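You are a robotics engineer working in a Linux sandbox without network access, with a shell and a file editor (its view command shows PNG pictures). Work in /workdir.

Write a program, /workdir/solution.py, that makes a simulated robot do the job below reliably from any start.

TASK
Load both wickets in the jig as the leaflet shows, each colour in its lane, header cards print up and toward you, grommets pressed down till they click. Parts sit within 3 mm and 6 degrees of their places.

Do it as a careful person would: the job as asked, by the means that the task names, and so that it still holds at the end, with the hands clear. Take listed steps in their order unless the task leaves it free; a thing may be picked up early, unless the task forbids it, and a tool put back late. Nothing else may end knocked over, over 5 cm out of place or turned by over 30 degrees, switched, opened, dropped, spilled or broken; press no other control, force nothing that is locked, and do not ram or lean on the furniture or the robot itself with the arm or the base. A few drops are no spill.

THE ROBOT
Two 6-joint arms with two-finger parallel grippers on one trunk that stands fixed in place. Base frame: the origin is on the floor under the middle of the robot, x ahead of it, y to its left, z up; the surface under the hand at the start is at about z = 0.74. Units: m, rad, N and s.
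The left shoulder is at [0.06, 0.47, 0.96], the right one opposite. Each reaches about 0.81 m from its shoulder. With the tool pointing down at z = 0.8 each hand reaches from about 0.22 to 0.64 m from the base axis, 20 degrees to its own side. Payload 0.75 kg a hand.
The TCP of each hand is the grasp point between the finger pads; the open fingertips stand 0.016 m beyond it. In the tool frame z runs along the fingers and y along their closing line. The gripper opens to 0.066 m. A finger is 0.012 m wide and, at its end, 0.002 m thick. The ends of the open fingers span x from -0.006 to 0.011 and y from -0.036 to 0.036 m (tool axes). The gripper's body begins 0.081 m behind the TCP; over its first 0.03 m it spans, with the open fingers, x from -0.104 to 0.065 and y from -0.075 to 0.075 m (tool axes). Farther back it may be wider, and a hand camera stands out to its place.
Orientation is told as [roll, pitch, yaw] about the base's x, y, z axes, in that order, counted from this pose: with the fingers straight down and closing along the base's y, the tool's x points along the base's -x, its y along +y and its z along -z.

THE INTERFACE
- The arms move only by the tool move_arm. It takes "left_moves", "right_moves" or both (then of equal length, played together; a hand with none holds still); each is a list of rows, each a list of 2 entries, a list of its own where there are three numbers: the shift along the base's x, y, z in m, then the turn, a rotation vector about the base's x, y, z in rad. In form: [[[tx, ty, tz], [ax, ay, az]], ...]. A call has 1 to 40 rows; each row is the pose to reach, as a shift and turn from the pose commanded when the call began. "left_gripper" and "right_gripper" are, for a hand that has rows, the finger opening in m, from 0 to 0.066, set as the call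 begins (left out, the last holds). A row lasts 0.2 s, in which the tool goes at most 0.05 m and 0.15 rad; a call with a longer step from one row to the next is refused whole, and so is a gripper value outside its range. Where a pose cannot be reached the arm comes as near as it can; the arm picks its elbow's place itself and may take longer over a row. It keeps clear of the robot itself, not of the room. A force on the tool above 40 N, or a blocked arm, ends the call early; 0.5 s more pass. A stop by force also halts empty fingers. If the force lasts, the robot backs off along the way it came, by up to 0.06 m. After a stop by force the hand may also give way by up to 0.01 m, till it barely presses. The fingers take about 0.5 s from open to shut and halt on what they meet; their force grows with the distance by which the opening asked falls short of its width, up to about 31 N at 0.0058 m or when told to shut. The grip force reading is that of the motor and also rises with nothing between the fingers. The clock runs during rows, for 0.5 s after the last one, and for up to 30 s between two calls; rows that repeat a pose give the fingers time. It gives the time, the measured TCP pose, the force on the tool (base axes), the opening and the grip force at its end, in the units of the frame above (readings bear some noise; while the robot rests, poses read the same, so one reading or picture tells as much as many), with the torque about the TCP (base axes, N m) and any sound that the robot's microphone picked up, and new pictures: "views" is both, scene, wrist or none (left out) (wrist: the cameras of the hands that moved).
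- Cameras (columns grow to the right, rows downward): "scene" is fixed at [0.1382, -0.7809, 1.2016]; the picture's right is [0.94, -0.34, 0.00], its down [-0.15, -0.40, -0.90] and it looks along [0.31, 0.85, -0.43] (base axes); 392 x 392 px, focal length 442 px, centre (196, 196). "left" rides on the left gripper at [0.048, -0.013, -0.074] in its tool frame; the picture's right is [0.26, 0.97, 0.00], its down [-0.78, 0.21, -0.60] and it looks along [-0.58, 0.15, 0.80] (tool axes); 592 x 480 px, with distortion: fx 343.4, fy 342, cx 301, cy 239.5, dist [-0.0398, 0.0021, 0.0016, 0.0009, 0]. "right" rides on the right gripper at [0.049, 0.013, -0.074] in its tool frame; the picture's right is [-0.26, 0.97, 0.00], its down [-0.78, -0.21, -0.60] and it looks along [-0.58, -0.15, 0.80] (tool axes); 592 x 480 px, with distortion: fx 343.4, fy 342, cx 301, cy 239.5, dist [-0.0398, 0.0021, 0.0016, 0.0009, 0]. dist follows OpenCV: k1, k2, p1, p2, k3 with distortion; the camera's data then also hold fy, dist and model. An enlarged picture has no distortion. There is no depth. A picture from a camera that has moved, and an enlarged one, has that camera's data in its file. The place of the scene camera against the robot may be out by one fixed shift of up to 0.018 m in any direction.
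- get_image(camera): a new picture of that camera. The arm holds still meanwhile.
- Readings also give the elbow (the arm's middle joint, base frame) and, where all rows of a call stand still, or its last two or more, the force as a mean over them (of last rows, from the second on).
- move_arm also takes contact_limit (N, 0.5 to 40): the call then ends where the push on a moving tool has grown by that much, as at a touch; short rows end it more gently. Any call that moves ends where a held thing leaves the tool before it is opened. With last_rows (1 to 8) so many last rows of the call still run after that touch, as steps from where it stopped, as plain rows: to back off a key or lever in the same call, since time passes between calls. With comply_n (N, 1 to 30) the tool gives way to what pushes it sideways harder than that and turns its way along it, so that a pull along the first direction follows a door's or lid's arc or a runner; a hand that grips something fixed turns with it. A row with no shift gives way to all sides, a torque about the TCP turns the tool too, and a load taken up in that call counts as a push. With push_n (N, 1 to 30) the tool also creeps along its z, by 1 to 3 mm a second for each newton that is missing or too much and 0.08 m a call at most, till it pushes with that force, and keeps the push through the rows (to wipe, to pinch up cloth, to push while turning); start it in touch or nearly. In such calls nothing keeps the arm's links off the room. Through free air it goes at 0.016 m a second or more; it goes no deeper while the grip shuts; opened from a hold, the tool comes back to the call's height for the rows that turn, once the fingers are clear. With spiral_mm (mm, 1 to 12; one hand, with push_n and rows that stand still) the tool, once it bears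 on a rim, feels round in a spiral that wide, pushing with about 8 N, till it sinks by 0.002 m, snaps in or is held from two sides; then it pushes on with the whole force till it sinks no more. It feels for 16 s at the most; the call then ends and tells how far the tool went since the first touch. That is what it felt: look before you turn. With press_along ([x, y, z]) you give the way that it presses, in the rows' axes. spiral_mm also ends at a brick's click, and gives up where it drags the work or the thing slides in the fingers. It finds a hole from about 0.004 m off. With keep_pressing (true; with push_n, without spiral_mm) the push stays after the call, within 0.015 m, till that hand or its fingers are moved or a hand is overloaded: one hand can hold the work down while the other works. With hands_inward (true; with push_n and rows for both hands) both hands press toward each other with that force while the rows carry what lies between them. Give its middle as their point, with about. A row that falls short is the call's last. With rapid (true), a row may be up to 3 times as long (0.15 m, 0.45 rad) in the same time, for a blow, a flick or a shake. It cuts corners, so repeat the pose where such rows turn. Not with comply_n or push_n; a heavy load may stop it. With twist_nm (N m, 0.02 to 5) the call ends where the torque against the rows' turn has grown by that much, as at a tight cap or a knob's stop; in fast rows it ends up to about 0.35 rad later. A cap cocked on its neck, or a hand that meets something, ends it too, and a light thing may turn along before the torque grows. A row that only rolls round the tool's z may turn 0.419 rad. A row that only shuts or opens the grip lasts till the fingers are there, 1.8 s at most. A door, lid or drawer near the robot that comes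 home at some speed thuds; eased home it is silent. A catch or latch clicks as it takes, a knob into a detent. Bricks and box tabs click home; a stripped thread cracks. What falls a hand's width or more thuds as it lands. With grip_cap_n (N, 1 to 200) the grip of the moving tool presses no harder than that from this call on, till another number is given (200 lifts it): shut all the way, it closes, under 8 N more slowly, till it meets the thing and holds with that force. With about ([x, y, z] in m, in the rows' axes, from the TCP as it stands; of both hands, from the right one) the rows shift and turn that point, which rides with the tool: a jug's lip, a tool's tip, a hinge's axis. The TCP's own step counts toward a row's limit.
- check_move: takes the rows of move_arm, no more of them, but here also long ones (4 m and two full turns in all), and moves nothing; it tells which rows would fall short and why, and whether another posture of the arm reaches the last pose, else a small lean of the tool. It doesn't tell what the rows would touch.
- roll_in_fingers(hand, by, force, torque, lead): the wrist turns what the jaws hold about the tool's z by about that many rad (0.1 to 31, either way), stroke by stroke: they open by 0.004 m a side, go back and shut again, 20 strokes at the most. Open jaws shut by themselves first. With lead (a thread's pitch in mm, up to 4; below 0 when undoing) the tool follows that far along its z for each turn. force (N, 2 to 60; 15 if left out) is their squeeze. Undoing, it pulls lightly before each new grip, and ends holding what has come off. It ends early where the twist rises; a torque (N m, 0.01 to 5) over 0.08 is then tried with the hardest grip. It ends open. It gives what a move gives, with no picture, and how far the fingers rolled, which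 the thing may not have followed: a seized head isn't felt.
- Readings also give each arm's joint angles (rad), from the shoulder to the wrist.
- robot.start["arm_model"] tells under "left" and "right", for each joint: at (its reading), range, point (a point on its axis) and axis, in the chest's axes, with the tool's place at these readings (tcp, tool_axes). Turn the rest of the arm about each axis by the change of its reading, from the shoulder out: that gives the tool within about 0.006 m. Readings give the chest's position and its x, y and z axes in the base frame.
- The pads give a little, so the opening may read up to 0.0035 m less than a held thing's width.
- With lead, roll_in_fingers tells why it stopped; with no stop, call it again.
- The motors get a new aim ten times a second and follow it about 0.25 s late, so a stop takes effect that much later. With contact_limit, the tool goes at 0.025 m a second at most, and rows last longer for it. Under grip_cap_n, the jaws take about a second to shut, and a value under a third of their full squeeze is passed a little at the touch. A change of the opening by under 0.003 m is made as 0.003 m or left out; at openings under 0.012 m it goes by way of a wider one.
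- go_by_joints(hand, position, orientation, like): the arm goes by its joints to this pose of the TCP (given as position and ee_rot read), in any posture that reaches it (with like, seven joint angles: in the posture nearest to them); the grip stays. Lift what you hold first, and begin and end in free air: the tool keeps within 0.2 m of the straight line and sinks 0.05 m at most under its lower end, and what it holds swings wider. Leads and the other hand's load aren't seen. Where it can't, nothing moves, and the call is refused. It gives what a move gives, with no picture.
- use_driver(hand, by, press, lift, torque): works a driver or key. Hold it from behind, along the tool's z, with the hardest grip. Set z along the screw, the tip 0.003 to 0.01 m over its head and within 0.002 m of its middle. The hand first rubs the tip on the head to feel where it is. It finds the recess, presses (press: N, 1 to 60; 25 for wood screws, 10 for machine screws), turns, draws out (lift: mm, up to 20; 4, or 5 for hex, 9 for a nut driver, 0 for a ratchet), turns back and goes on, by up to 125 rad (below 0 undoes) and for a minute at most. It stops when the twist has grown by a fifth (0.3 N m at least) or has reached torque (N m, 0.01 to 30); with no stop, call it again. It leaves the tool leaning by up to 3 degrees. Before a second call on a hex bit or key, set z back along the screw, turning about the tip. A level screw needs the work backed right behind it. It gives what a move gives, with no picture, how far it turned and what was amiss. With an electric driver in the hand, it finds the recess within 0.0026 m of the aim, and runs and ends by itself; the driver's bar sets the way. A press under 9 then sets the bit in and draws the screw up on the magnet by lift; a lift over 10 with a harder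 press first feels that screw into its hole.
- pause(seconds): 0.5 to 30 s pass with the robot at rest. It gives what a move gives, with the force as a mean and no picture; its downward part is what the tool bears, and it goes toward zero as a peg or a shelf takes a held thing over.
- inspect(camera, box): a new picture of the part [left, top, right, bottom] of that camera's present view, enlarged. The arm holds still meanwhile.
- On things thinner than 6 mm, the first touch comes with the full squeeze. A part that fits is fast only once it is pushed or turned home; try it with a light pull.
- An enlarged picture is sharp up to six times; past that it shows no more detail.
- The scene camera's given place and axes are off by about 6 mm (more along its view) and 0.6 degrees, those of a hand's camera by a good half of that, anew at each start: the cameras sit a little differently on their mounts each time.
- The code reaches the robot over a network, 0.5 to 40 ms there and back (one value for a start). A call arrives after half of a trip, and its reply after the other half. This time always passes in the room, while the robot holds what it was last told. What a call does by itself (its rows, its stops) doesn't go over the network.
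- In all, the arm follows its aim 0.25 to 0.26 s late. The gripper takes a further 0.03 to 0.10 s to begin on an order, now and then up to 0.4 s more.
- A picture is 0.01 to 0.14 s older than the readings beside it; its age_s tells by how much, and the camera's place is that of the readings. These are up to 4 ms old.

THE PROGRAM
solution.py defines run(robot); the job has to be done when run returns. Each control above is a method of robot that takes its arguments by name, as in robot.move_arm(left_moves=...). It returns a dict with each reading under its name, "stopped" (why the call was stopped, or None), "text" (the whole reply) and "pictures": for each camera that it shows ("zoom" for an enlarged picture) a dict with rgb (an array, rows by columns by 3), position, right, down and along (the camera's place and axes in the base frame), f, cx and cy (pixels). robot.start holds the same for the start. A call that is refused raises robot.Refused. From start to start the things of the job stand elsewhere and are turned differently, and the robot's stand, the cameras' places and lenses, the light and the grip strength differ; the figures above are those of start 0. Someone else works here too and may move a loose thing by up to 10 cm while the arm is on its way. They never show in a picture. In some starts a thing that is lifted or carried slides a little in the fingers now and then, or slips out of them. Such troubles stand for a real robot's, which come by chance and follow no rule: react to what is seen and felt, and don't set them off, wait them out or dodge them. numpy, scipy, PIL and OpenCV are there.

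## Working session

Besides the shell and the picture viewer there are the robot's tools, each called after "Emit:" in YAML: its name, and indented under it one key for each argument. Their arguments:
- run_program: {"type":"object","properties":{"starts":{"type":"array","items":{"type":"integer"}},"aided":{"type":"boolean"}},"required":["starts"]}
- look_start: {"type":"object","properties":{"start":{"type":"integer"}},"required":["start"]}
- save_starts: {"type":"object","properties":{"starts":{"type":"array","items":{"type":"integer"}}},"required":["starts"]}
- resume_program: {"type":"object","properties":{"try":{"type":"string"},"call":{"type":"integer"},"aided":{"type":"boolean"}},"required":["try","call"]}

Start 0 reads:
time_s: 0.0
left_position: [0.3422, 0.0837, 1.0315]
left_ee_rot: [0.012, 0.01, -0.005]
left_wrist_force: [-0.5, -1.2, 0.0]
left_ft_torque: [0.0, 0.01, -0.01]
left_gripper_width: 0.0659
left_grip_force: 0.0
left_joint angles: [0.939, 0.445, 0.0, 1.038, 0.002, 1.676, 0.934]
left_elbow: [0.1682, 0.322, 1.2049]
right_position: [0.3675, -0.1966, 0.9816]
right_ee_rot: [-0.011, 0.012, 0.002]
right_wrist_force: [-0.2, 0.5, 0.4]
right_ft_torque: [-0.03, 0.02, -0.01]
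right_gripper_width: 0.0659
right_grip_force: 0.0
right_joint angles: [0.726, 0.209, 0.0, 1.562, 0.002, 1.386, 0.723]
right_elbow: [0.1498, -0.3901, 1.2409]
chest position: [0.0002, 0.0, 0.9599]
chest axes: [[1.0, 0.0, 0.0], [0.0, 1.0, 0.0], [0.0, 0.0, 1.0]]
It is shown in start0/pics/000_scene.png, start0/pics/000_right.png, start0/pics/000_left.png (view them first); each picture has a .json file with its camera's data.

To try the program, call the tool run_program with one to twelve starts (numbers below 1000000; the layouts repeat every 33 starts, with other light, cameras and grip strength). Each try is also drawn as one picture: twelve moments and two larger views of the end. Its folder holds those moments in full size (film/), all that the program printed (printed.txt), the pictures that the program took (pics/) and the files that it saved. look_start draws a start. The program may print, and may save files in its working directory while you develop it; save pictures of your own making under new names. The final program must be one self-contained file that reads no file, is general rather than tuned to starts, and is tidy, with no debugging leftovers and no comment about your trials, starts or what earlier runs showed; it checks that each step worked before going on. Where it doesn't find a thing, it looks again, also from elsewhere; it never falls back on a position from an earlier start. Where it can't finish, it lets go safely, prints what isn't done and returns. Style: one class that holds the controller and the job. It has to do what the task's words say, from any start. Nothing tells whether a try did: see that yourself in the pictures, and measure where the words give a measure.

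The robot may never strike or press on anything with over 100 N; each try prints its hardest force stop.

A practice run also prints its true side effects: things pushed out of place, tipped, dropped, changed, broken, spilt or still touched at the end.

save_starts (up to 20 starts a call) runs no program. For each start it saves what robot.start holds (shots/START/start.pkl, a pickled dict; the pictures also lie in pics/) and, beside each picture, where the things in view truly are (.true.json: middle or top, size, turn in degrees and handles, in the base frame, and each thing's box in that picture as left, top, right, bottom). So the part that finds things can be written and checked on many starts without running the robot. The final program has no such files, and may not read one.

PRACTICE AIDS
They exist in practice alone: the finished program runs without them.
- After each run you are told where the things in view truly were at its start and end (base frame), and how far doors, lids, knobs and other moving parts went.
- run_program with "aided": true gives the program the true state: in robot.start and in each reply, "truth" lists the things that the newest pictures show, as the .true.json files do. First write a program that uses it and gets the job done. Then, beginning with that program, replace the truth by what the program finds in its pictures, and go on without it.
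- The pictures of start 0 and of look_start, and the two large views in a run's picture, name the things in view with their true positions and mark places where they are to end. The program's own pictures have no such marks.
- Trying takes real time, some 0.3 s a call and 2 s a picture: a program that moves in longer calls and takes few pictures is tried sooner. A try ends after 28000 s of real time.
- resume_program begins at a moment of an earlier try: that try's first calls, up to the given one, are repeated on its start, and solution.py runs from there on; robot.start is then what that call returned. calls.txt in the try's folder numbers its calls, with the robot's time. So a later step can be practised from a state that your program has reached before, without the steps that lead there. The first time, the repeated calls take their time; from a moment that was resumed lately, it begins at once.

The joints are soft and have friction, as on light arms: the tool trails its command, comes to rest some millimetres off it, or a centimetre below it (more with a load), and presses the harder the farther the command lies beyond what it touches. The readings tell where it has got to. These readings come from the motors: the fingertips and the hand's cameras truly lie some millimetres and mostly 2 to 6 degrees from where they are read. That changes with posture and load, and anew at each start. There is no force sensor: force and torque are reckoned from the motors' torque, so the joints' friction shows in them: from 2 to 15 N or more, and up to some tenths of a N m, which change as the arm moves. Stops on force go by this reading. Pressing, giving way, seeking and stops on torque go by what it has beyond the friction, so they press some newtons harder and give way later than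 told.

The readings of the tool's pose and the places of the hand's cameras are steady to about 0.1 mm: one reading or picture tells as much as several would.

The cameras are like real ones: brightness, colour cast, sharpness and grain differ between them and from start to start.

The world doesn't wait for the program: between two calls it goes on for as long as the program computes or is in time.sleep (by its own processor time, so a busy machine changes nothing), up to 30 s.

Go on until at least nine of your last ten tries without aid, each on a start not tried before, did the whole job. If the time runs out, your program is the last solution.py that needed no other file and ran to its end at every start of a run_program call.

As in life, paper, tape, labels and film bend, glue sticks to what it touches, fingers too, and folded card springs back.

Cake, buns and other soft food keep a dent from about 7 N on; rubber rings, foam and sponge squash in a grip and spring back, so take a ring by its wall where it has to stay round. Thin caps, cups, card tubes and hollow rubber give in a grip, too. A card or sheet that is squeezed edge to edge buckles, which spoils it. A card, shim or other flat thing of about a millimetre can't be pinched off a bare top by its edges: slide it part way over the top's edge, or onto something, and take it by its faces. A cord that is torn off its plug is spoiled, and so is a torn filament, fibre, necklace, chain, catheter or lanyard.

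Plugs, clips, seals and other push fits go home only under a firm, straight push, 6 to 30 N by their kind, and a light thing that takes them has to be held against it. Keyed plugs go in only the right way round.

```bash
cd /workdir; ls -laR . | head -50; cat start0/pics/*.json; nproc; free -g; python3 -V; python3 -c "import cv2, scipy, numpy; print(cv2.__version__, scipy.__version__, numpy.__version__)"
```

```text
.:
total 16
drwxr-xr-x  4 agent agent 4096 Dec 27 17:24 .
drwxr-xr-x 22 root  root  4096 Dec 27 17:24 ..
drwxr-xr-x  2 agent agent 4096 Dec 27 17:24 pics
drwxr-xr-x  3 agent agent 4096 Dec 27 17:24 start0

./pics:
total 8
drwxr-xr-x 2 agent agent 4096 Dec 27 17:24 .
drwxr-xr-x 4 agent agent 4096 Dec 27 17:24 ..

./start0:
total 12
drwxr-xr-x 3 agent agent 4096 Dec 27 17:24 .
drwxr-xr-x 4 agent agent 4096 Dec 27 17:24 ..
drwxr-xr-x 2 agent agent 4096 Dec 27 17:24 pics

./start0/pics:
total 956
drwxr-xr-x 2 agent agent   4096 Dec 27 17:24 .
drwxr-xr-x 3 agent agent   4096 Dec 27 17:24 ..
-rw-r--r-- 1 agent agent    275 Jan  1  1970 000_left.json
-rw-r--r-- 1 agent agent 358774 Jan  1  1970 000_left.png
-rw-r--r-- 1 agent agent    278 Jan  1  1970 000_right.json
-rw-r--r-- 1 agent agent 322910 Jan  1  1970 000_right.png
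-rw-r--r-- 1 agent agent    196 Jan  1  1970 000_scene.json
-rw-r--r-- 1 agent agent 271736 Jan  1  1970 000_scene.png
{"position": [0.295, 0.0704, 1.1071], "right": [-0.2498, 0.9682, 0.0142], "down": [0.7835, 0.1935, 0.5906], "along": [0.5691, 0.1587, -0.8068], "f": 343.4, "cx": 301.0, "cy": 239.5, "fy": 342.0, "dist": [-0.0398, 0.0021, 0.0016, 0.0009, 0], "model": "radial", "age_s": 0.043}{"position": [0.3198, -0.1835, 1.0555], "right": [0.2542, 0.9671, -0.0132], "down": [0.7827, -0.1978, 0.5901], "along": [0.568, -0.1603, -0.8073], "f": 343.4, "cx": 301.0, "cy": 239.5, "fy": 342.0, "dist": [-0.0398, 0.0021, 0.0016, 0.0009, 0], "model": "radial", "age_s": 0.045}{"position": [0.1382, -0.7809, 1.2016], "right": [0.939, -0.344, 0.0], "down": [-0.1472, -0.4017, -0.9038], "along": [0.311, 0.8487, -0.4279], "f": 442.2, "cx": 196.0, "cy": 196.0, "age_s": 0.017}2
               total        used        free      shared  buff/cache   available
Mem:               3           0           3           0           0           3
Swap:              0           0           0
Python 3.13.15
4.12.0 1.16.1 2.3.5
```

View /workdir/start0/pics/000_scene.png

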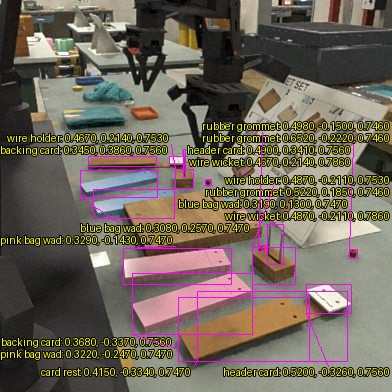

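View /workdir/start0/pics/000_right.png

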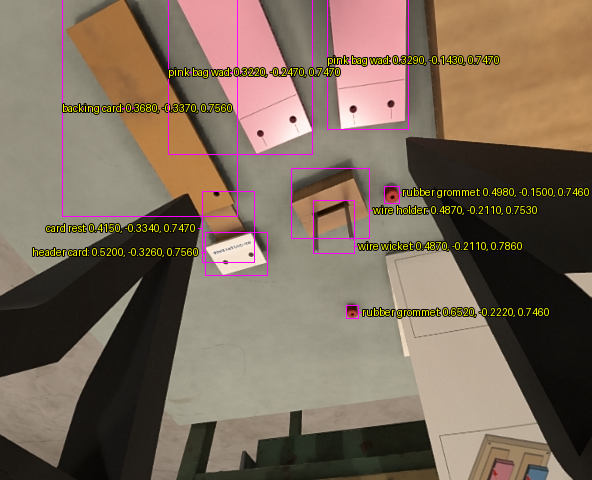

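View /workdir/start0/pics/000_left.png

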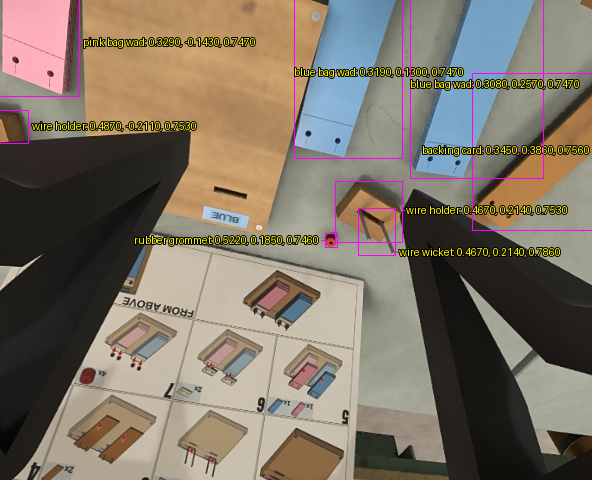

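Emit:
save_starts:
  starts: [0,1,2,3,4,5,6,7,8,9,10,11,12,13,14,15,16,17,18,19]

```text
shots/0: start.pkl, pics/000_scene.true.json, pics/000_right.true.json, pics/000_left.true.json
shots/1: start.pkl, pics/000_scene.true.json, pics/000_right.true.json, pics/000_left.true.json
shots/2: start.pkl, pics/000_scene.true.json, pics/000_right.true.json, pics/000_left.true.json
shots/3: start.pkl, pics/000_scene.true.json, pics/000_right.true.json, pics/000_left.true.json
shots/4: start.pkl, pics/000_scene.true.json, pics/000_right.true.json, pics/000_left.true.json
shots/5: start.pkl, pics/000_scene.true.json, pics/000_right.true.json, pics/000_left.true.json
shots/6: start.pkl, pics/000_scene.true.json, pics/000_right.true.json, pics/000_left.true.json
shots/7: start.pkl, pics/000_scene.true.json, pics/000_right.true.json, pics/000_left.true.json
shots/8: start.pkl, pics/000_scene.true.json, pics/000_right.true.json, pics/000_left.true.json
shots/9: start.pkl, pics/000_scene.true.json, pics/000_right.true.json, pics/000_left.true.json
shots/10: start.pkl, pics/000_scene.true.json, pics/000_right.true.json, pics/000_left.true.json
shots/11: start.pkl, pics/000_scene.true.json, pics/000_right.true.json, pics/000_left.true.json
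shots/12: start.pkl, pics/000_scene.true.json, pics/000_right.true.json, pics/000_left.true.json
shots/13: start.pkl, pics/000_scene.true.json, pics/000_right.true.json, pics/000_left.true.json
shots/14: start.pkl, pics/000_scene.true.json, pics/000_right.true.json, pics/000_left.true.json
shots/15: start.pkl, pics/000_scene.true.json, pics/000_right.true.json, pics/000_left.true.json
shots/16: start.pkl, pics/000_scene.true.json, pics/000_right.true.json, pics/000_left.true.json
shots/17: start.pkl, pics/000_scene.true.json, pics/000_right.true.json, pics/000_left.true.json
shots/18: start.pkl, pics/000_scene.true.json, pics/000_right.true.json, pics/000_left.true.json
shots/19: start.pkl, pics/000_scene.true.json, pics/000_right.true.json, pics/000_left.true.json
```

Emit:
look_start:
  start: 1

```text
time_s: 0.0
left_position: [0.3577, 0.2137, 0.9888]
left_ee_rot: [0.009, 0.014, -0.002]
left_wrist_force: [-0.5, -0.2, 0.7]
left_ft_torque: [0.06, 0.03, 0.01]
left_gripper_width: 0.0659
left_grip_force: 0.1
left_joint angles: [0.709, 0.143, 0.0, 1.628, 0.003, 1.386, 0.705]
left_elbow: [0.1369, 0.4041, 1.2481]
right_position: [0.3383, -0.0973, 0.9976]
right_ee_rot: [-0.012, 0.009, 0.005]
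right_wrist_force: [-0.1, 0.3, 1.1]
right_ft_torque: [-0.04, 0.04, 0.02]
right_gripper_width: 0.0659
right_grip_force: 0.1
right_joint angles: [0.929, 0.389, 0.0, 1.241, 0.0, 1.527, 0.923]
right_elbow: [0.1608, -0.3351, 1.2149]
chest position: [0.0, 0.0001, 0.9599]
chest axes: [[1.0, 0.0, 0.0], [0.0, 1.0, 0.0], [0.0, 0.0, 1.0]]
pictures: runs/002_start1/pics/000_scene.png, runs/002_start1/pics/000_right.png, runs/002_start1/pics/000_left.png
```

```bash
cd /workdir; ls shots/0 shots/0/pics; for c in scene left right; do echo; echo $c; cat shots/0/pics/000_$c.true.json; done; python3 -c "
import pickle
d=pickle.load(open('shots/0/start.pkl','rb'))
for k,v in d.items():
    if k!='pictures': print(k, v)
print({k:{a:(b if a!='rgb' else b.shape) for a,b in v.items()} for k,v in d['pictures'].items()})
"
```

```text
shots/0:
pics
start.pkl

shots/0/pics:
000_left.json
000_left.png
000_left.true.json
000_right.json
000_right.png
000_right.true.json
000_scene.json
000_scene.png
000_scene.true.json

scene
{"time_s": 0.0, "things": [{"name": "wire wicket", "centre": [0.467, 0.214, 0.786], "size": [0.036, 0.004, 0.082], "yaw": -106.0, "tilt": 0, "foot_top_z": [0.745, 0.827], "box": [183, 149, 185, 177]}, {"name": "backing card", "centre": [0.345, 0.386, 0.756], "size": [0.056, 0.186, 0.004], "yaw": -107.0, "tilt": 0, "foot_top_z": [0.754, 0.758], "box": [88, 156, 156, 166]}, {"name": "blue bag wad", "centre": [0.319, 0.13, 0.747], "size": [0.056, 0.186, 0.014], "yaw": -88.0, "tilt": 0, "foot_top_z": [0.74, 0.754], "box": [93, 189, 174, 218]}, {"name": "blue bag wad", "centre": [0.308, 0.257, 0.747], "size": [0.056, 0.186, 0.014], "yaw": -81.0, "tilt": 0, "foot_top_z": [0.74, 0.754], "box": [80, 170, 157, 197]}, {"name": "header card", "centre": [0.49, 0.341, 0.756], "size": [0.056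, 0.042, 0.004], "yaw": -107.0, "tilt": 0, "foot_top_z": [0.754, 0.758], "box": [169, 156, 183, 164]}, {"name": "wire wicket", "centre": [0.487, -0.211, 0.786], "size": [0.036, 0.004, 0.082], "yaw": -81.0, "tilt": 0, "foot_top_z": [0.745, 0.827], "box": [267, 224, 283, 264]}, {"name": "backing card", "centre": [0.368, -0.337, 0.756], "size": [0.056, 0.186, 0.004], "yaw": -86.0, "tilt": 0, "foot_top_z": [0.754, 0.758], "box": [178, 297, 309, 361]}, {"name": "pink bag wad", "centre": [0.329, -0.143, 0.747], "size": [0.056, 0.186, 0.014], "yaw": -98.0, "tilt": 0, "foot_top_z": [0.74, 0.754], "box": [123, 248, 231, 284]}, {"name": "pink bag wad", "centre": [0.322, -0.247, 0.747], "size": [0.056, 0.186, 0.014], "yaw": -83.0, "tilt": 0, "foot_top_z": [0.74, 0.754], "box": [132, 273, 252, 334]}, {"name": "header card", "centre": [0.52, -0.326, 0.756], "size": [0.056, 0.042, 0.004], "yaw": -86.0, "tilt": 0, "foot_top_z": [0.754, 0.758], "box": [306, 284, 351, 313]}, {"name": "rubber grommet", "centre": [0.522, 0.185, 0.746], "size": [0.014, 0.013, 0.012], "yaw": -3.0, "tilt": 0, "foot_top_z": [0.74, 0.752], "box": [205, 179, 211, 185]}, {"name": "rubber grommet", "centre": [0.652, -0.222, 0.746], "size": [0.014, 0.013, 0.012], "yaw": -171.0, "tilt": 0, "foot_top_z": [0.74, 0.752], "box": [349, 249, 357, 258]}, {"name": "rubber grommet", "centre": [0.498, -0.15, 0.746], "size": [0.014, 0.013, 0.012], "yaw": 122.0, "tilt": 0, "foot_top_z": [0.74, 0.752], "box": [258, 245, 266, 251]}, {"name": "wire holder", "centre": [0.487, -0.211, 0.753], "size": [0.064, 0.044, 0.026], "yaw": -81.0, "tilt": 0, "foot_top_z": [0.74, 0.766], "box": [252, 247, 295, 284]}, {"name": "card rest", "centre": [0.415, -0.334, 0.747], "size": [0.036, 0.26, 0.014], "yaw": -86.0, "tilt": 0, "foot_top_z": [0.74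, 0.754], "box": [197, 291, 347, 361]}, {"name": "wire holder", "centre": [0.467, 0.214, 0.753], "size": [0.064, 0.044, 0.026], "yaw": -106.0, "tilt": 0, "foot_top_z": [0.74, 0.766], "box": [175, 169, 193, 188]}]}
left
{"time_s": 0.0, "things": [{"name": "wire wicket", "centre": [0.467, 0.214, 0.786], "size": [0.036, 0.004, 0.082], "yaw": -106.0, "tilt": 0, "foot_top_z": [0.745, 0.827], "box": [358, 208, 395, 255]}, {"name": "backing card", "centre": [0.345, 0.386, 0.756], "size": [0.056, 0.186, 0.004], "yaw": -107.0, "tilt": 0, "foot_top_z": [0.754, 0.758], "box": [472, 73, 612, 230]}, {"name": "blue bag wad", "centre": [0.319, 0.13, 0.747], "size": [0.056, 0.186, 0.014], "yaw": -88.0, "tilt": 0, "foot_top_z": [0.74, 0.754], "box": [294, -14, 402, 158]}, {"name": "blue bag wad", "centre": [0.308, 0.257, 0.747], "size": [0.056, 0.186, 0.014], "yaw": -81.0, "tilt": 0, "foot_top_z": [0.74, 0.754], "box": [410, -13, 543, 178]}, {"name": "header card", "centre": [0.49, 0.341, 0.756], "size": [0.056, 0.042, 0.004], "yaw": -107.0, "tilt": 0, "foot_top_z": [0.754, 0.758]}, {"name": "wire wicket", "centre": [0.487, -0.211, 0.786], "size": [0.036, 0.004, 0.082], "yaw": -81.0, "tilt": 0, "foot_top_z": [0.745, 0.827]}, {"name": "backing card", "centre": [0.368, -0.337, 0.756], "size": [0.056, 0.186, 0.004], "yaw": -86.0, "tilt": 0, "foot_top_z": [0.754, 0.758]}, {"name": "pink bag wad", "centre": [0.329, -0.143, 0.747], "size": [0.056, 0.186, 0.014], "yaw": -98.0, "tilt": 0, "foot_top_z": [0.74, 0.754], "box": [-2, -9, 79, 96]}, {"name": "pink bag wad", "centre": [0.322, -0.247, 0.747], "size": [0.056, 0.186, 0.014], "yaw": -83.0, "tilt": 0, "foot_top_z": [0.74, 0.754]}, {"name": "header card", "centre": [0.52, -0.326, 0.756], "size": [0.056, 0.042, 0.004], "yaw": -86.0, "tilt": 0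, "foot_top_z": [0.754, 0.758]}, {"name": "rubber grommet", "centre": [0.522, 0.185, 0.746], "size": [0.014, 0.013, 0.012], "yaw": -3.0, "tilt": 0, "foot_top_z": [0.74, 0.752], "box": [325, 233, 337, 247]}, {"name": "rubber grommet", "centre": [0.652, -0.222, 0.746], "size": [0.014, 0.013, 0.012], "yaw": -171.0, "tilt": 0, "foot_top_z": [0.74, 0.752]}, {"name": "rubber grommet", "centre": [0.498, -0.15, 0.746], "size": [0.014, 0.013, 0.012], "yaw": 122.0, "tilt": 0, "foot_top_z": [0.74, 0.752]}, {"name": "wire holder", "centre": [0.487, -0.211, 0.753], "size": [0.064, 0.044, 0.026], "yaw": -81.0, "tilt": 0, "foot_top_z": [0.74, 0.766], "box": [-7, 110, 28, 143]}, {"name": "card rest", "centre": [0.415, -0.334, 0.747], "size": [0.036, 0.26, 0.014], "yaw": -86.0, "tilt": 0, "foot_top_z": [0.74, 0.754]}, {"name": "wire holder", "centre": [0.467, 0.214, 0.753], "size": [0.064, 0.044, 0.026], "yaw": -106.0, "tilt": 0, "foot_top_z": [0.74, 0.766], "box": [335, 181, 402, 242]}]}
right
{"time_s": 0.0, "things": [{"name": "wire wicket", "centre": [0.467, 0.214, 0.786], "size": [0.036, 0.004, 0.082], "yaw": -106.0, "tilt": 0, "foot_top_z": [0.745, 0.827]}, {"name": "backing card", "centre": [0.345, 0.386, 0.756], "size": [0.056, 0.186, 0.004], "yaw": -107.0, "tilt": 0, "foot_top_z": [0.754, 0.758]}, {"name": "blue bag wad", "centre": [0.319, 0.13, 0.747], "size": [0.056, 0.186, 0.014], "yaw": -88.0, "tilt": 0, "foot_top_z": [0.74, 0.754]}, {"name": "blue bag wad", "centre": [0.308, 0.257, 0.747], "size": [0.056, 0.186, 0.014], "yaw": -81.0, "tilt": 0, "foot_top_z": [0.74, 0.754]}, {"name": "header card", "centre": [0.49, 0.341, 0.756], "size": [0.056, 0.042, 0.004], "yaw": -107.0, "tilt": 0, "foot_top_z": [0.754, 0.758]}, {"name": "wire wicket", "centre": [0.487, -0.211, 0.786], "size":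 [0.036, 0.004, 0.082], "yaw": -81.0, "tilt": 0, "foot_top_z": [0.745, 0.827], "box": [313, 200, 354, 253]}, {"name": "backing card", "centre": [0.368, -0.337, 0.756], "size": [0.056, 0.186, 0.004], "yaw": -86.0, "tilt": 0, "foot_top_z": [0.754, 0.758], "box": [62, -4, 237, 216]}, {"name": "pink bag wad", "centre": [0.329, -0.143, 0.747], "size": [0.056, 0.186, 0.014], "yaw": -98.0, "tilt": 0, "foot_top_z": [0.74, 0.754], "box": [327, -14, 408, 129]}, {"name": "pink bag wad", "centre": [0.322, -0.247, 0.747], "size": [0.056, 0.186, 0.014], "yaw": -83.0, "tilt": 0, "foot_top_z": [0.74, 0.754], "box": [168, -14, 312, 154]}, {"name": "header card", "centre": [0.52, -0.326, 0.756], "size": [0.056, 0.042, 0.004], "yaw": -86.0, "tilt": 0, "foot_top_z": [0.754, 0.758], "box": [205, 232, 267, 275]}, {"name": "rubber grommet", "centre": [0.522, 0.185, 0.746], "size": [0.014, 0.013, 0.012], "yaw": -3.0, "tilt": 0, "foot_top_z": [0.74, 0.752]}, {"name": "rubber grommet", "centre": [0.652, -0.222, 0.746], "size": [0.014, 0.013, 0.012], "yaw": -171.0, "tilt": 0, "foot_top_z": [0.74, 0.752], "box": [346, 305, 358, 318]}, {"name": "rubber grommet", "centre": [0.498, -0.15, 0.746], "size": [0.014, 0.013, 0.012], "yaw": 122.0, "tilt": 0, "foot_top_z": [0.74, 0.752], "box": [384, 186, 399, 203]}, {"name": "wire holder", "centre": [0.487, -0.211, 0.753], "size": [0.064, 0.044, 0.026], "yaw": -81.0, "tilt": 0, "foot_top_z": [0.74, 0.766], "box": [291, 168, 369, 238]}, {"name": "card rest", "centre": [0.415, -0.334, 0.747], "size": [0.036, 0.26, 0.014], "yaw": -86.0, "tilt": 0, "foot_top_z": [0.74, 0.754], "box": [202, 191, 254, 262]}, {"name": "wire holder", "centre": [0.467, 0.214, 0.753], "size": [0.064, 0.044, 0.026], "yaw": -106.0, "tilt": 0, "foot_top_z": [0.74, 0.766]}]}stopped None
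text time_s: 0.0
left_position: [0.3422, 0.0837, 1.0315]
left_ee_rot: [0.012, 0.01, -0.005]
left_wrist_force: [-0.5, -1.2, 0.0]
left_ft_torque: [0.0, 0.01, -0.01]
left_gripper_width: 0.0659
left_grip_force: 0.0
left_joint angles: [0.939, 0.445, 0.0, 1.038, 0.002, 1.676, 0.934]
left_elbow: [0.1682, 0.322, 1.2049]
right_position: [0.3675, -0.1966, 0.9816]
right_ee_rot: [-0.011, 0.012, 0.002]
right_wrist_force: [-0.2, 0.5, 0.4]
right_ft_torque: [-0.03, 0.02, -0.01]
right_gripper_width: 0.0659
right_grip_force: 0.0
right_joint angles: [0.726, 0.209, 0.0, 1.562, 0.002, 1.386, 0.723]
right_elbow: [0.1498, -0.3901, 1.2409]
chest position: [0.0002, 0.0, 0.9599]
chest axes: [[1.0, 0.0, 0.0], [0.0, 1.0, 0.0], [0.0, 0.0, 1.0]]
time_s 0.0
left_position [0.3422, 0.0837, 1.0315]
left_ee_rot [0.012, 0.01, -0.005]
left_wrist_force [-0.5, -1.2, 0.0]
left_ft_torque [0.0, 0.01, -0.01]
left_gripper_width 0.0659
left_grip_force 0.0
left_joint angles [0.939, 0.445, 0.0, 1.038, 0.002, 1.676, 0.934]
left_elbow [0.1682, 0.322, 1.2049]
right_position [0.3675, -0.1966, 0.9816]
right_ee_rot [-0.011, 0.012, 0.002]
right_wrist_force [-0.2, 0.5, 0.4]
right_ft_torque [-0.03, 0.02, -0.01]
right_gripper_width 0.0659
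right_grip_force 0.0
right_joint angles [0.726, 0.209, 0.0, 1.562, 0.002, 1.386, 0.723]
right_elbow [0.1498, -0.3901, 1.2409]
chest position [0.0002, 0.0, 0.9599]
chest axes [[1.0, 0.0, 0.0], [0.0, 1.0, 0.0], [0.0, 0.0, 1.0]]
arm_model {'left': {'at': [0.93934, 0.44471, 0.0, 1.03917, 0.00209, 1.67499, 0.9334], 'range': [[-3.05433, 3.05433], [-1.81514, 1.22173], [0.0, 0.0], [0.03491, 3.10669], [-3.05433, 3.05433], [-1.8326, 2.19911], [-3.05433, 3.05433]], 'point': [[0.06, 0.47, -0.0481], [0.06, 0.47, 0.0], [0.06, 0.47, 0.0], [0.1679, 0.3224, 0.2452], [0.2855, 0.1616, 0.2626], [0.3443, 0.0812, 0.2713], [0.3431, 0.0825, 0.1665]], 'axis': [[0.0, 0.0, -1.0], [0.8072, 0.5903, 0.0], [0.0, 0.0, 0.0], [0.8072, 0.5903, 0.0], [-0.5881, 0.8041, -0.0869], [0.8073, 0.5902, -0.0021], [0.0118, -0.0126, 0.9999]], 'slides': [False, False, False, False, False, False, False], 'tcp': [0.342, 0.0837, 0.0716], 'tool_axes': [[-0.9999, 0.0054, 0.0111], [0.0055, 0.9999, 0.0126], [-0.011, 0.0126, -0.9999]]}, 'right': {'at': [0.72606, 0.20892, 0.0, 1.56277, 0.00087, 1.38544, 0.72239], 'range': [[-3.05433, 3.05433], [-1.81514, 1.22173], [0.0, 0.0], [0.03491, 3.10669], [-3.05433, 3.05433], [-1.8326, 2.19911], [-3.05433, 3.05433]], 'point': [[0.06, -0.47, -0.048], [0.06, -0.47, 0.0], [0.06, -0.47, 0.0], [0.1501, -0.39, 0.2811], [0.2967, -0.2599, 0.2412], [0.3699, -0.1948, 0.2212], [0.3686, -0.1958, 0.1165]], 'axis': [[0.0, 0.0, 1.0], [-0.6639, 0.7478, 0.0], [0.0, 0.0, 0.0], [-0.6639, 0.7478, 0.0], [0.7327, 0.6506, -0.1997], [-0.6638, 0.7479, 0.0009], [-0.0124, -0.0098, -0.9999]], 'slides': [False, False, False, False, False, False, False], 'tcp': [0.3675, -0.1968, 0.0215], 'tool_axes': [[-0.9999, -0.0026, 0.0116], [-0.0027, 0.9999, -0.0097], [-0.0116, -0.0098, -0.9999]]}}
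{'scene': {'position': array([ 0.1382, -0.7809,  1.2016]), 'right': array([ 0.939, -0.344,  0.   ]), 'down': array([-0.1472, -0.4017, -0.9038]), 'along': array([ 0.311 ,  0.8487, -0.4279]), 'f': 442.2, 'cx': 196.0, 'cy': 196.0, 'age_s': 0.017, 'rgb': (392, 392, 3)}, 'right': {'position': array([ 0.3198, -0.1835,  1.0555]), 'right': array([ 0.2542,  0.9671, -0.0132]), 'down': array([ 0.7827, -0.1978,  0.5901]), 'along': array([ 0.568 , -0.1603, -0.8073]), 'f': 343.4, 'cx': 301.0, 'cy': 239.5, 'fy': 342.0, 'dist': array([-0.0398,  0.0021,  0.0016,  0.0009,  0.    ]), 'model': 'radial', 'age_s': 0.045, 'rgb': (480, 592, 3)}, 'left': {'position': array([0.295 , 0.0704, 1.1071]), 'right': array([-0.2498,  0.9682,  0.0142]), 'down': array([0.7835, 0.1935, 0.5906]), 'along': array([ 0.5691,  0.1587, -0.8068]), 'f': 343.4, 'cx': 301.0, 'cy': 239.5, 'fy': 342.0, 'dist': array([-0.0398,  0.0021,  0.0016,  0.0009,  0.    ]), 'model': 'radial', 'age_s': 0.043, 'rgb': (480, 592, 3)}}
```

View /workdir/runs/002_start1/pics/000_scene.png

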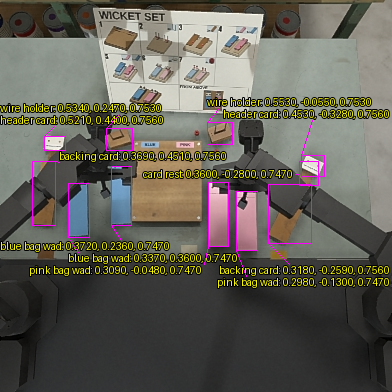

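```bash
cd /workdir; mkdir -p dev; cat > dev/mont.py <<'E'
import pickle, numpy as np, cv2, sys
for cam in ['scene','left','right']:
    ims=[]
    for s in range(20):
        d=pickle.load(open(f'shots/{s}/start.pkl','rb'))
        im=d['pictures'][cam]['rgb'].copy()
        if cam=='scene': print(s, im.shape, d['pictures'][cam]['position'], d['pictures'][cam]['along'], d['pictures'][cam]['f'], d['chest position'], d['left_position'], d['right_position'])
        else: print(cam, s, im.shape, d['pictures'][cam]['f'], d['pictures'][cam]['cx'], d['pictures'][cam]['cy'], d['pictures'][cam].get('dist'))
        im=cv2.resize(im,(392,392) if cam=='scene' else (394,320))
        cv2.putText(im,str(s),(5,25),0,0.9,(255,255,0),2)
        ims.append(im)
    M=np.vstack([np.hstack(ims[i*5:i*5+5]) for i in range(4)])
    cv2.imwrite(f'dev/m_{cam}.png',M[:,:,::-1])
E
python3 dev/mont.py
```

```text
0 (392, 392, 3) [ 0.1382 -0.7809  1.2016] [ 0.311   0.8487 -0.4279] 442.2 [0.0002, 0.0, 0.9599] [0.3422, 0.0837, 1.0315] [0.3675, -0.1966, 0.9816]
1 (392, 392, 3) [0.1639 0.0283 1.8242] [ 1.899e-01  1.000e-04 -9.818e-01] 373.2 [0.0, 0.0001, 0.9599] [0.3577, 0.2137, 0.9888] [0.3383, -0.0973, 0.9976]
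2 (392, 392, 3) [0.1835 0.2241 1.7839] [ 0.1011 -0.1621 -0.9816] 313.6 [-0.0001, -0.0001, 0.9601] [0.3317, 0.1212, 1.0022] [0.37, -0.192, 1.0082]
3 (392, 392, 3) [-0.0405  0.159   2.1335] [ 0.3136 -0.0178 -0.9494] 495.2 [0.0001, 0.0001, 0.96] [0.3336, 0.2516, 1.0437] [0.2845, -0.0424, 1.0515]
4 (392, 392, 3) [ 0.1546 -0.082   1.8703] [ 0.1863 -0.0468 -0.9814] 429.3 [-0.0001, 0.0001, 0.9599] [0.3519, 0.0032, 0.9545] [0.4262, -0.3127, 1.0127]
5 (392, 392, 3) [0.1885 0.0685 1.8608] [ 0.1022 -0.0956 -0.9902] 384.5 [-0.0001, 0.0, 0.96] [0.2861, 0.0383, 1.0858] [0.4284, -0.3508, 1.0022]
6 (392, 392, 3) [ 0.1757 -0.1944  1.7844] [ 0.1212  0.2146 -0.9692] 367.5 [-0.0001, 0.0, 0.9599] [0.3224, 0.1442, 1.0308] [0.3341, -0.1113, 0.9951]
7 (392, 392, 3) [0.0631 0.3714 2.0999] [ 0.2125 -0.2669 -0.94  ] 510.7 [0.0, 0.0001, 0.9601] [0.2786, 0.0753, 1.0506] [0.3157, -0.1586, 1.0521]
8 (392, 392, 3) [0.2523 0.0559 1.8632] [ 0.1986 -0.0318 -0.9796] 300.0 [-0.0001, 0.0001, 0.96] [0.3467, 0.0602, 0.9906] [0.3563, -0.2168, 1.0449]
9 (392, 392, 3) [-0.041   0.1349  2.0706] [ 0.3069 -0.1885 -0.9329] 452.1 [0.0, 0.0, 0.9601] [0.2866, 0.0304, 1.0407] [0.371, -0.3635, 1.0357]
10 (392, 392, 3) [0.1135 0.2446 1.768 ] [ 0.2589 -0.2348 -0.9369] 320.3 [0.0001, -0.0001, 0.96] [0.3338, 0.1137, 0.9782] [0.3597, -0.2105, 1.0088]
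11 (392, 392, 3) [ 0.1688 -0.0591  1.8232] [ 0.13    0.0989 -0.9866] 380.7 [0.0001, 0.0001, 0.96] [0.2754, 0.0871, 1.0509] [0.4452, -0.2723, 0.9784]
12 (392, 392, 3) [0.1911 0.0257 1.8085] [ 0.2743 -0.0537 -0.9602] 367.4 [0.0001, 0.0001, 0.96] [0.3494, 0.039, 0.9549] [0.3802, -0.2782, 1.0178]
13 (392, 392, 3) [0.2167 0.2122 1.7915] [ 0.1243 -0.1377 -0.9826] 386.6 [0.0, -0.0001, 0.9599] [0.3507, 0.2264, 1.0092] [0.3378, -0.0979, 1.0299]
14 (392, 392, 3) [0.1793 0.1962 1.8053] [ 0.2977 -0.0765 -0.9516] 368.2 [-0.0, -0.0, 0.96] [0.3715, 0.1907, 1.026] [0.2812, -0.0643, 1.0724]
15 (392, 392, 3) [0.2174 0.03   1.8465] [ 0.1671 -0.0551 -0.9844] 387.8 [-0.0001, -0.0, 0.9599] [0.34, 0.0936, 1.0117] [0.363, -0.206, 1.0261]
16 (392, 392, 3) [0.0192 0.1775 2.1317] [ 0.3303 -0.1288 -0.935 ] 404.6 [0.0, 0.0001, 0.96] [0.34, 0.0911, 0.9888] [0.3168, -0.155, 1.0305]
17 (392, 392, 3) [0.089  0.1468 2.1556] [ 0.1721 -0.0517 -0.9837] 498.8 [0.0, 0.0, 0.9598] [0.3278, 0.1306, 1.0314] [0.303, -0.1816, 1.0829]
18 (392, 392, 3) [0.1846 0.2848 1.8143] [ 0.1917 -0.2292 -0.9543] 347.4 [-0.0001, 0.0001, 0.9599] [0.2658, 0.1125, 1.0651] [0.3116, -0.1648, 1.0789]
19 (392, 392, 3) [-0.0364  0.1782  2.0661] [ 0.3089 -0.1964 -0.9306] 515.5 [-0.0, -0.0001, 0.9599] [0.3477, 0.0557, 1.0123] [0.3328, -0.2529, 1.0523]
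left 0 (480, 592, 3) 343.4 301.0 239.5 [-0.0398  0.0021  0.0016  0.0009  0.    ]
left 1 (480, 592, 3) 343.4 301.0 239.5 [-0.0398  0.0021  0.0016  0.0009  0.    ]
left 2 (480, 592, 3) 343.4 301.0 239.5 [-0.0398  0.0021  0.0016  0.0009  0.    ]
left 3 (480, 592, 3) 343.4 301.0 239.5 [-0.0398  0.0021  0.0016  0.0009  0.    ]
left 4 (480, 592, 3) 343.4 301.0 239.5 [-0.0398  0.0021  0.0016  0.0009  0.    ]
left 5 (480, 592, 3) 343.4 301.0 239.5 [-0.0398  0.0021  0.0016  0.0009  0.    ]
left 6 (480, 592, 3) 343.4 301.0 239.5 [-0.0398  0.0021  0.0016  0.0009  0.    ]
left 7 (480, 592, 3) 343.4 301.0 239.5 [-0.0398  0.0021  0.0016  0.0009  0.    ]
left 8 (480, 592, 3) 343.4 301.0 239.5 [-0.0398  0.0021  0.0016  0.0009  0.    ]
left 9 (480, 592, 3) 343.4 301.0 239.5 [-0.0398  0.0021  0.0016  0.0009  0.    ]
left 10 (480, 592, 3) 343.4 301.0 239.5 [-0.0398  0.0021  0.0016  0.0009  0.    ]
left 11 (480, 592, 3) 343.4 301.0 239.5 [-0.0398  0.0021  0.0016  0.0009  0.    ]
left 12 (480, 592, 3) 343.4 301.0 239.5 [-0.0398  0.0021  0.0016  0.0009  0.    ]
left 13 (480, 592, 3) 343.4 301.0 239.5 [-0.0398  0.0021  0.0016  0.0009  0.    ]
left 14 (480, 592, 3) 343.4 301.0 239.5 [-0.0398  0.0021  0.0016  0.0009  0.    ]
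left 15 (480, 592, 3) 343.4 301.0 239.5 [-0.0398  0.0021  0.0016  0.0009  0.    ]
left 16 (480, 592, 3) 343.4 301.0 239.5 [-0.0398  0.0021  0.0016  0.0009  0.    ]
left 17 (480, 592, 3) 343.4 301.0 239.5 [-0.0398  0.0021  0.0016  0.0009  0.    ]
left 18 (480, 592, 3) 343.4 301.0 239.5 [-0.0398  0.0021  0.0016  0.0009  0.    ]
left 19 (480, 592, 3) 343.4 301.0 239.5 [-0.0398  0.0021  0.0016  0.0009  0.    ]
right 0 (480, 592, 3) 343.4 301.0 239.5 [-0.0398  0.0021  0.0016  0.0009  0.    ]
right 1 (480, 592, 3) 343.4 301.0 239.5 [-0.0398  0.0021  0.0016  0.0009  0.    ]
right 2 (480, 592, 3) 343.4 301.0 239.5 [-0.0398  0.0021  0.0016  0.0009  0.    ]
right 3 (480, 592, 3) 343.4 301.0 239.5 [-0.0398  0.0021  0.0016  0.0009  0.    ]
right 4 (480, 592, 3) 343.4 301.0 239.5 [-0.0398  0.0021  0.0016  0.0009  0.    ]
right 5 (480, 592, 3) 343.4 301.0 239.5 [-0.0398  0.0021  0.0016  0.0009  0.    ]
right 6 (480, 592, 3) 343.4 301.0 239.5 [-0.0398  0.0021  0.0016  0.0009  0.    ]
right 7 (480, 592, 3) 343.4 301.0 239.5 [-0.0398  0.0021  0.0016  0.0009  0.    ]
right 8 (480, 592, 3) 343.4 301.0 239.5 [-0.0398  0.0021  0.0016  0.0009  0.    ]
right 9 (480, 592, 3) 343.4 301.0 239.5 [-0.0398  0.0021  0.0016  0.0009  0.    ]
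right 10 (480, 592, 3) 343.4 301.0 239.5 [-0.0398  0.0021  0.0016  0.0009  0.    ]
right 11 (480, 592, 3) 343.4 301.0 239.5 [-0.0398  0.0021  0.0016  0.0009  0.    ]
right 12 (480, 592, 3) 343.4 301.0 239.5 [-0.0398  0.0021  0.0016  0.0009  0.    ]
right 13 (480, 592, 3) 343.4 301.0 239.5 [-0.0398  0.0021  0.0016  0.0009  0.    ]
right 14 (480, 592, 3) 343.4 301.0 239.5 [-0.0398  0.0021  0.0016  0.0009  0.    ]
right 15 (480, 592, 3) 343.4 301.0 239.5 [-0.0398  0.0021  0.0016  0.0009  0.    ]
right 16 (480, 592, 3) 343.4 301.0 239.5 [-0.0398  0.0021  0.0016  0.0009  0.    ]
right 17 (480, 592, 3) 343.4 301.0 239.5 [-0.0398  0.0021  0.0016  0.0009  0.    ]
right 18 (480, 592, 3) 343.4 301.0 239.5 [-0.0398  0.0021  0.0016  0.0009  0.    ]
right 19 (480, 592, 3) 343.4 301.0 239.5 [-0.0398  0.0021  0.0016  0.0009  0.    ]
```

View /workdir/dev/m_scene.png

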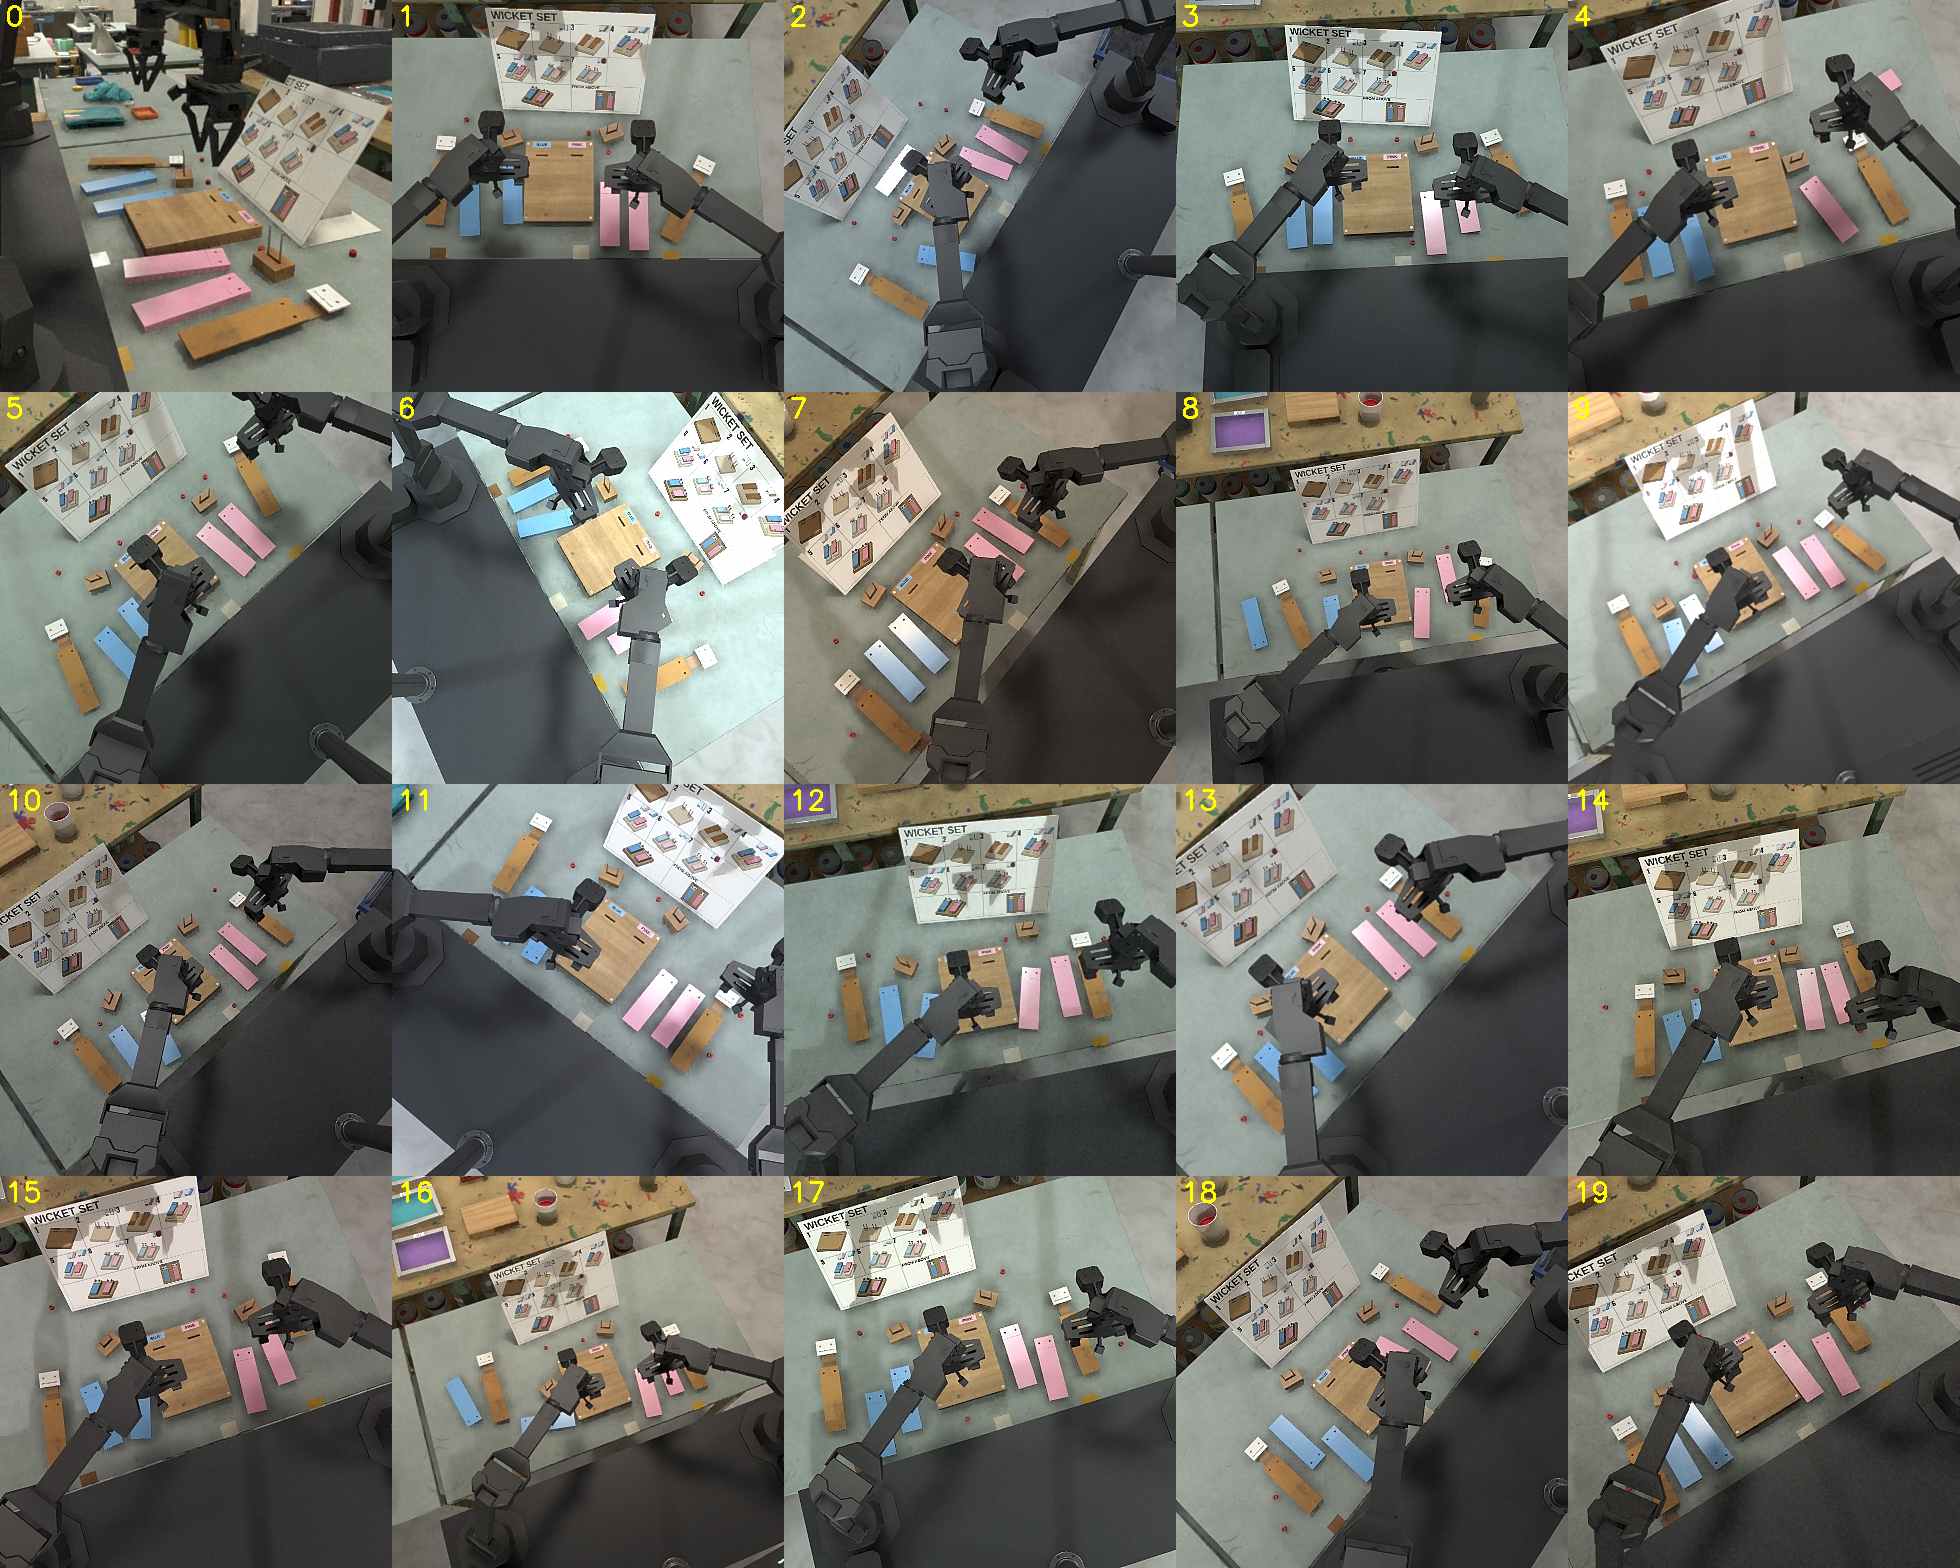

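```bash
cd /workdir; cat > solution.py <<'E'
import numpy as np
def run(robot):
    r=robot.inspect(camera='scene', box=[90,0,270,120]); print(r['text'])
    r=robot.inspect(camera='scene', box=[95,5,180,65])
    r=robot.inspect(camera='scene', box=[175,10,265,65])
    r=robot.inspect(camera='scene', box=[95,50,180,118])
    r=robot.inspect(camera='scene', box=[165,50,260,118])
    r=robot.inspect(camera='scene', box=[125,130,210,230])
    print({k:(v if k!='rgb' else v.shape) for k,v in r['pictures']['zoom'].items()})
    r=robot.get_image(camera='left'); print(r['text'])
    r=robot.inspect(camera='left', box=[100,50,300,200]); print(r['text'])
    print({k:(v if k!='rgb' else v.shape) for k,v in r['pictures']['zoom'].items()})
    print(dir(robot))
E
```

```text
(no output)
```

Emit:
run_program:
  starts: [1]
  aided: true

```text
start 1: the program ran to its end; ended at 0 s after 8 calls; force stops 0; side effects: none; picture: runs/003_start1/film.png
truly, at the start (base frame, m): wire wicket middle [0.534, 0.247, 0.786], turned -72.0 degrees; backing card middle [0.369, 0.451, 0.756], turned -94.0 degrees; blue bag wad middle [0.372, 0.236, 0.747], turned -87.0 degrees; blue bag wad middle [0.337, 0.36, 0.747], turned -86.0 degrees; header card middle [0.521, 0.44, 0.756], turned -94.0 degrees; wire wicket middle [0.553, -0.055, 0.786], turned -70.0 degrees; backing card middle [0.318, -0.259, 0.756], turned -117.0 degrees; pink bag wad middle [0.309, -0.048, 0.747], turned -91.0 degrees; pink bag wad middle [0.298, -0.13, 0.747], turned -90.0 degrees; header card middle [0.453, -0.328, 0.756], turned -117.0 degrees; rubber grommet middle [0.599, 0.387, 0.746], turned -29.0 degrees; rubber grommet middle [0.347, 0.516, 0.746], turned -39.0 degrees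; rubber grommet middle [0.496, -0.045, 0.746], turned -155.0 degrees; wire holder middle [0.534, 0.247, 0.753], turned -72.0 degrees; card rest middle [0.36, -0.28, 0.747], turned -117.0 degrees; wire holder middle [0.553, -0.055, 0.753], turned -70.0 degrees
truly, at the end (base frame, m): wire wicket middle [0.534, 0.247, 0.786], turned -72.0 degrees; backing card middle [0.369, 0.451, 0.756], turned -94.0 degrees; blue bag wad middle [0.372, 0.236, 0.747], turned -87.0 degrees; blue bag wad middle [0.337, 0.36, 0.747], turned -86.0 degrees; header card middle [0.521, 0.44, 0.756], turned -94.0 degrees; wire wicket middle [0.553, -0.055, 0.786], turned -70.0 degrees; backing card middle [0.318, -0.259, 0.756], turned -117.0 degrees; pink bag wad middle [0.309, -0.048, 0.747], turned -91.0 degrees; pink bag wad middle [0.298, -0.13, 0.747], turned -90.0 degrees; header card middle [0.453, -0.328, 0.756], turned -117.0 degrees; rubber grommet middle [0.599, 0.387, 0.746], turned -29.0 degrees; rubber grommet middle [0.347, 0.516, 0.746], turned -39.0 degrees; rubber grommet middle [0.496, -0.045, 0.746], turned -155.0 degrees; wire holder middle [0.534, 0.247, 0.753], turned -72.0 degrees; card rest middle [0.36, -0.28, 0.747], turned -117.0 degrees; wire holder middle [0.553, -0.055, 0.753], turned -70.0 degrees
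2.18 times; it has an f, cx and cy of its own
{'position': array([0.1639, 0.0283, 1.8242]), 'right': array([ 4.e-04, -1.e+00,  0.e+00]), 'down': array([-9.818e-01, -4.000e-04, -1.899e-01]), 'along': array([ 1.899e-01,  1.000e-04, -9.818e-01]), 'f': 1462.9, 'cx': 307.7, 'cy': 258.7, 'age_s': 0.077, 'rgb': (392, 392, 3)}
taken
2.87 times; it has an f, cx and cy of its own
{'position': array([0.3101, 0.2011, 1.0643]), 'right': array([-0.2539,  0.9672,  0.0106]), 'down': array([0.7845, 0.1995, 0.5872]), 'along': array([ 0.5658,  0.1574, -0.8094]), 'f': 985.7, 'cx': 594.9, 'cy': 580.2, 'age_s': 0.039, 'rgb': (483, 592, 3)}
['Refused', '__class__', '__delattr__', '__dict__', '__dir__', '__doc__', '__eq__', '__firstlineno__', '__format__', '__ge__', '__getattr__', '__getattribute__', '__getstate__', '__gt__', '__hash__', '__init__', '__init_subclass__', '__le__', '__lt__', '__module__', '__ne__', '__new__', '__reduce__', '__reduce_ex__', '__repr__', '__setattr__', '__sizeof__', '__static_attributes__', '__str__', '__subclasshook__', '__weakref__', '_answer', '_n', 'start']
```

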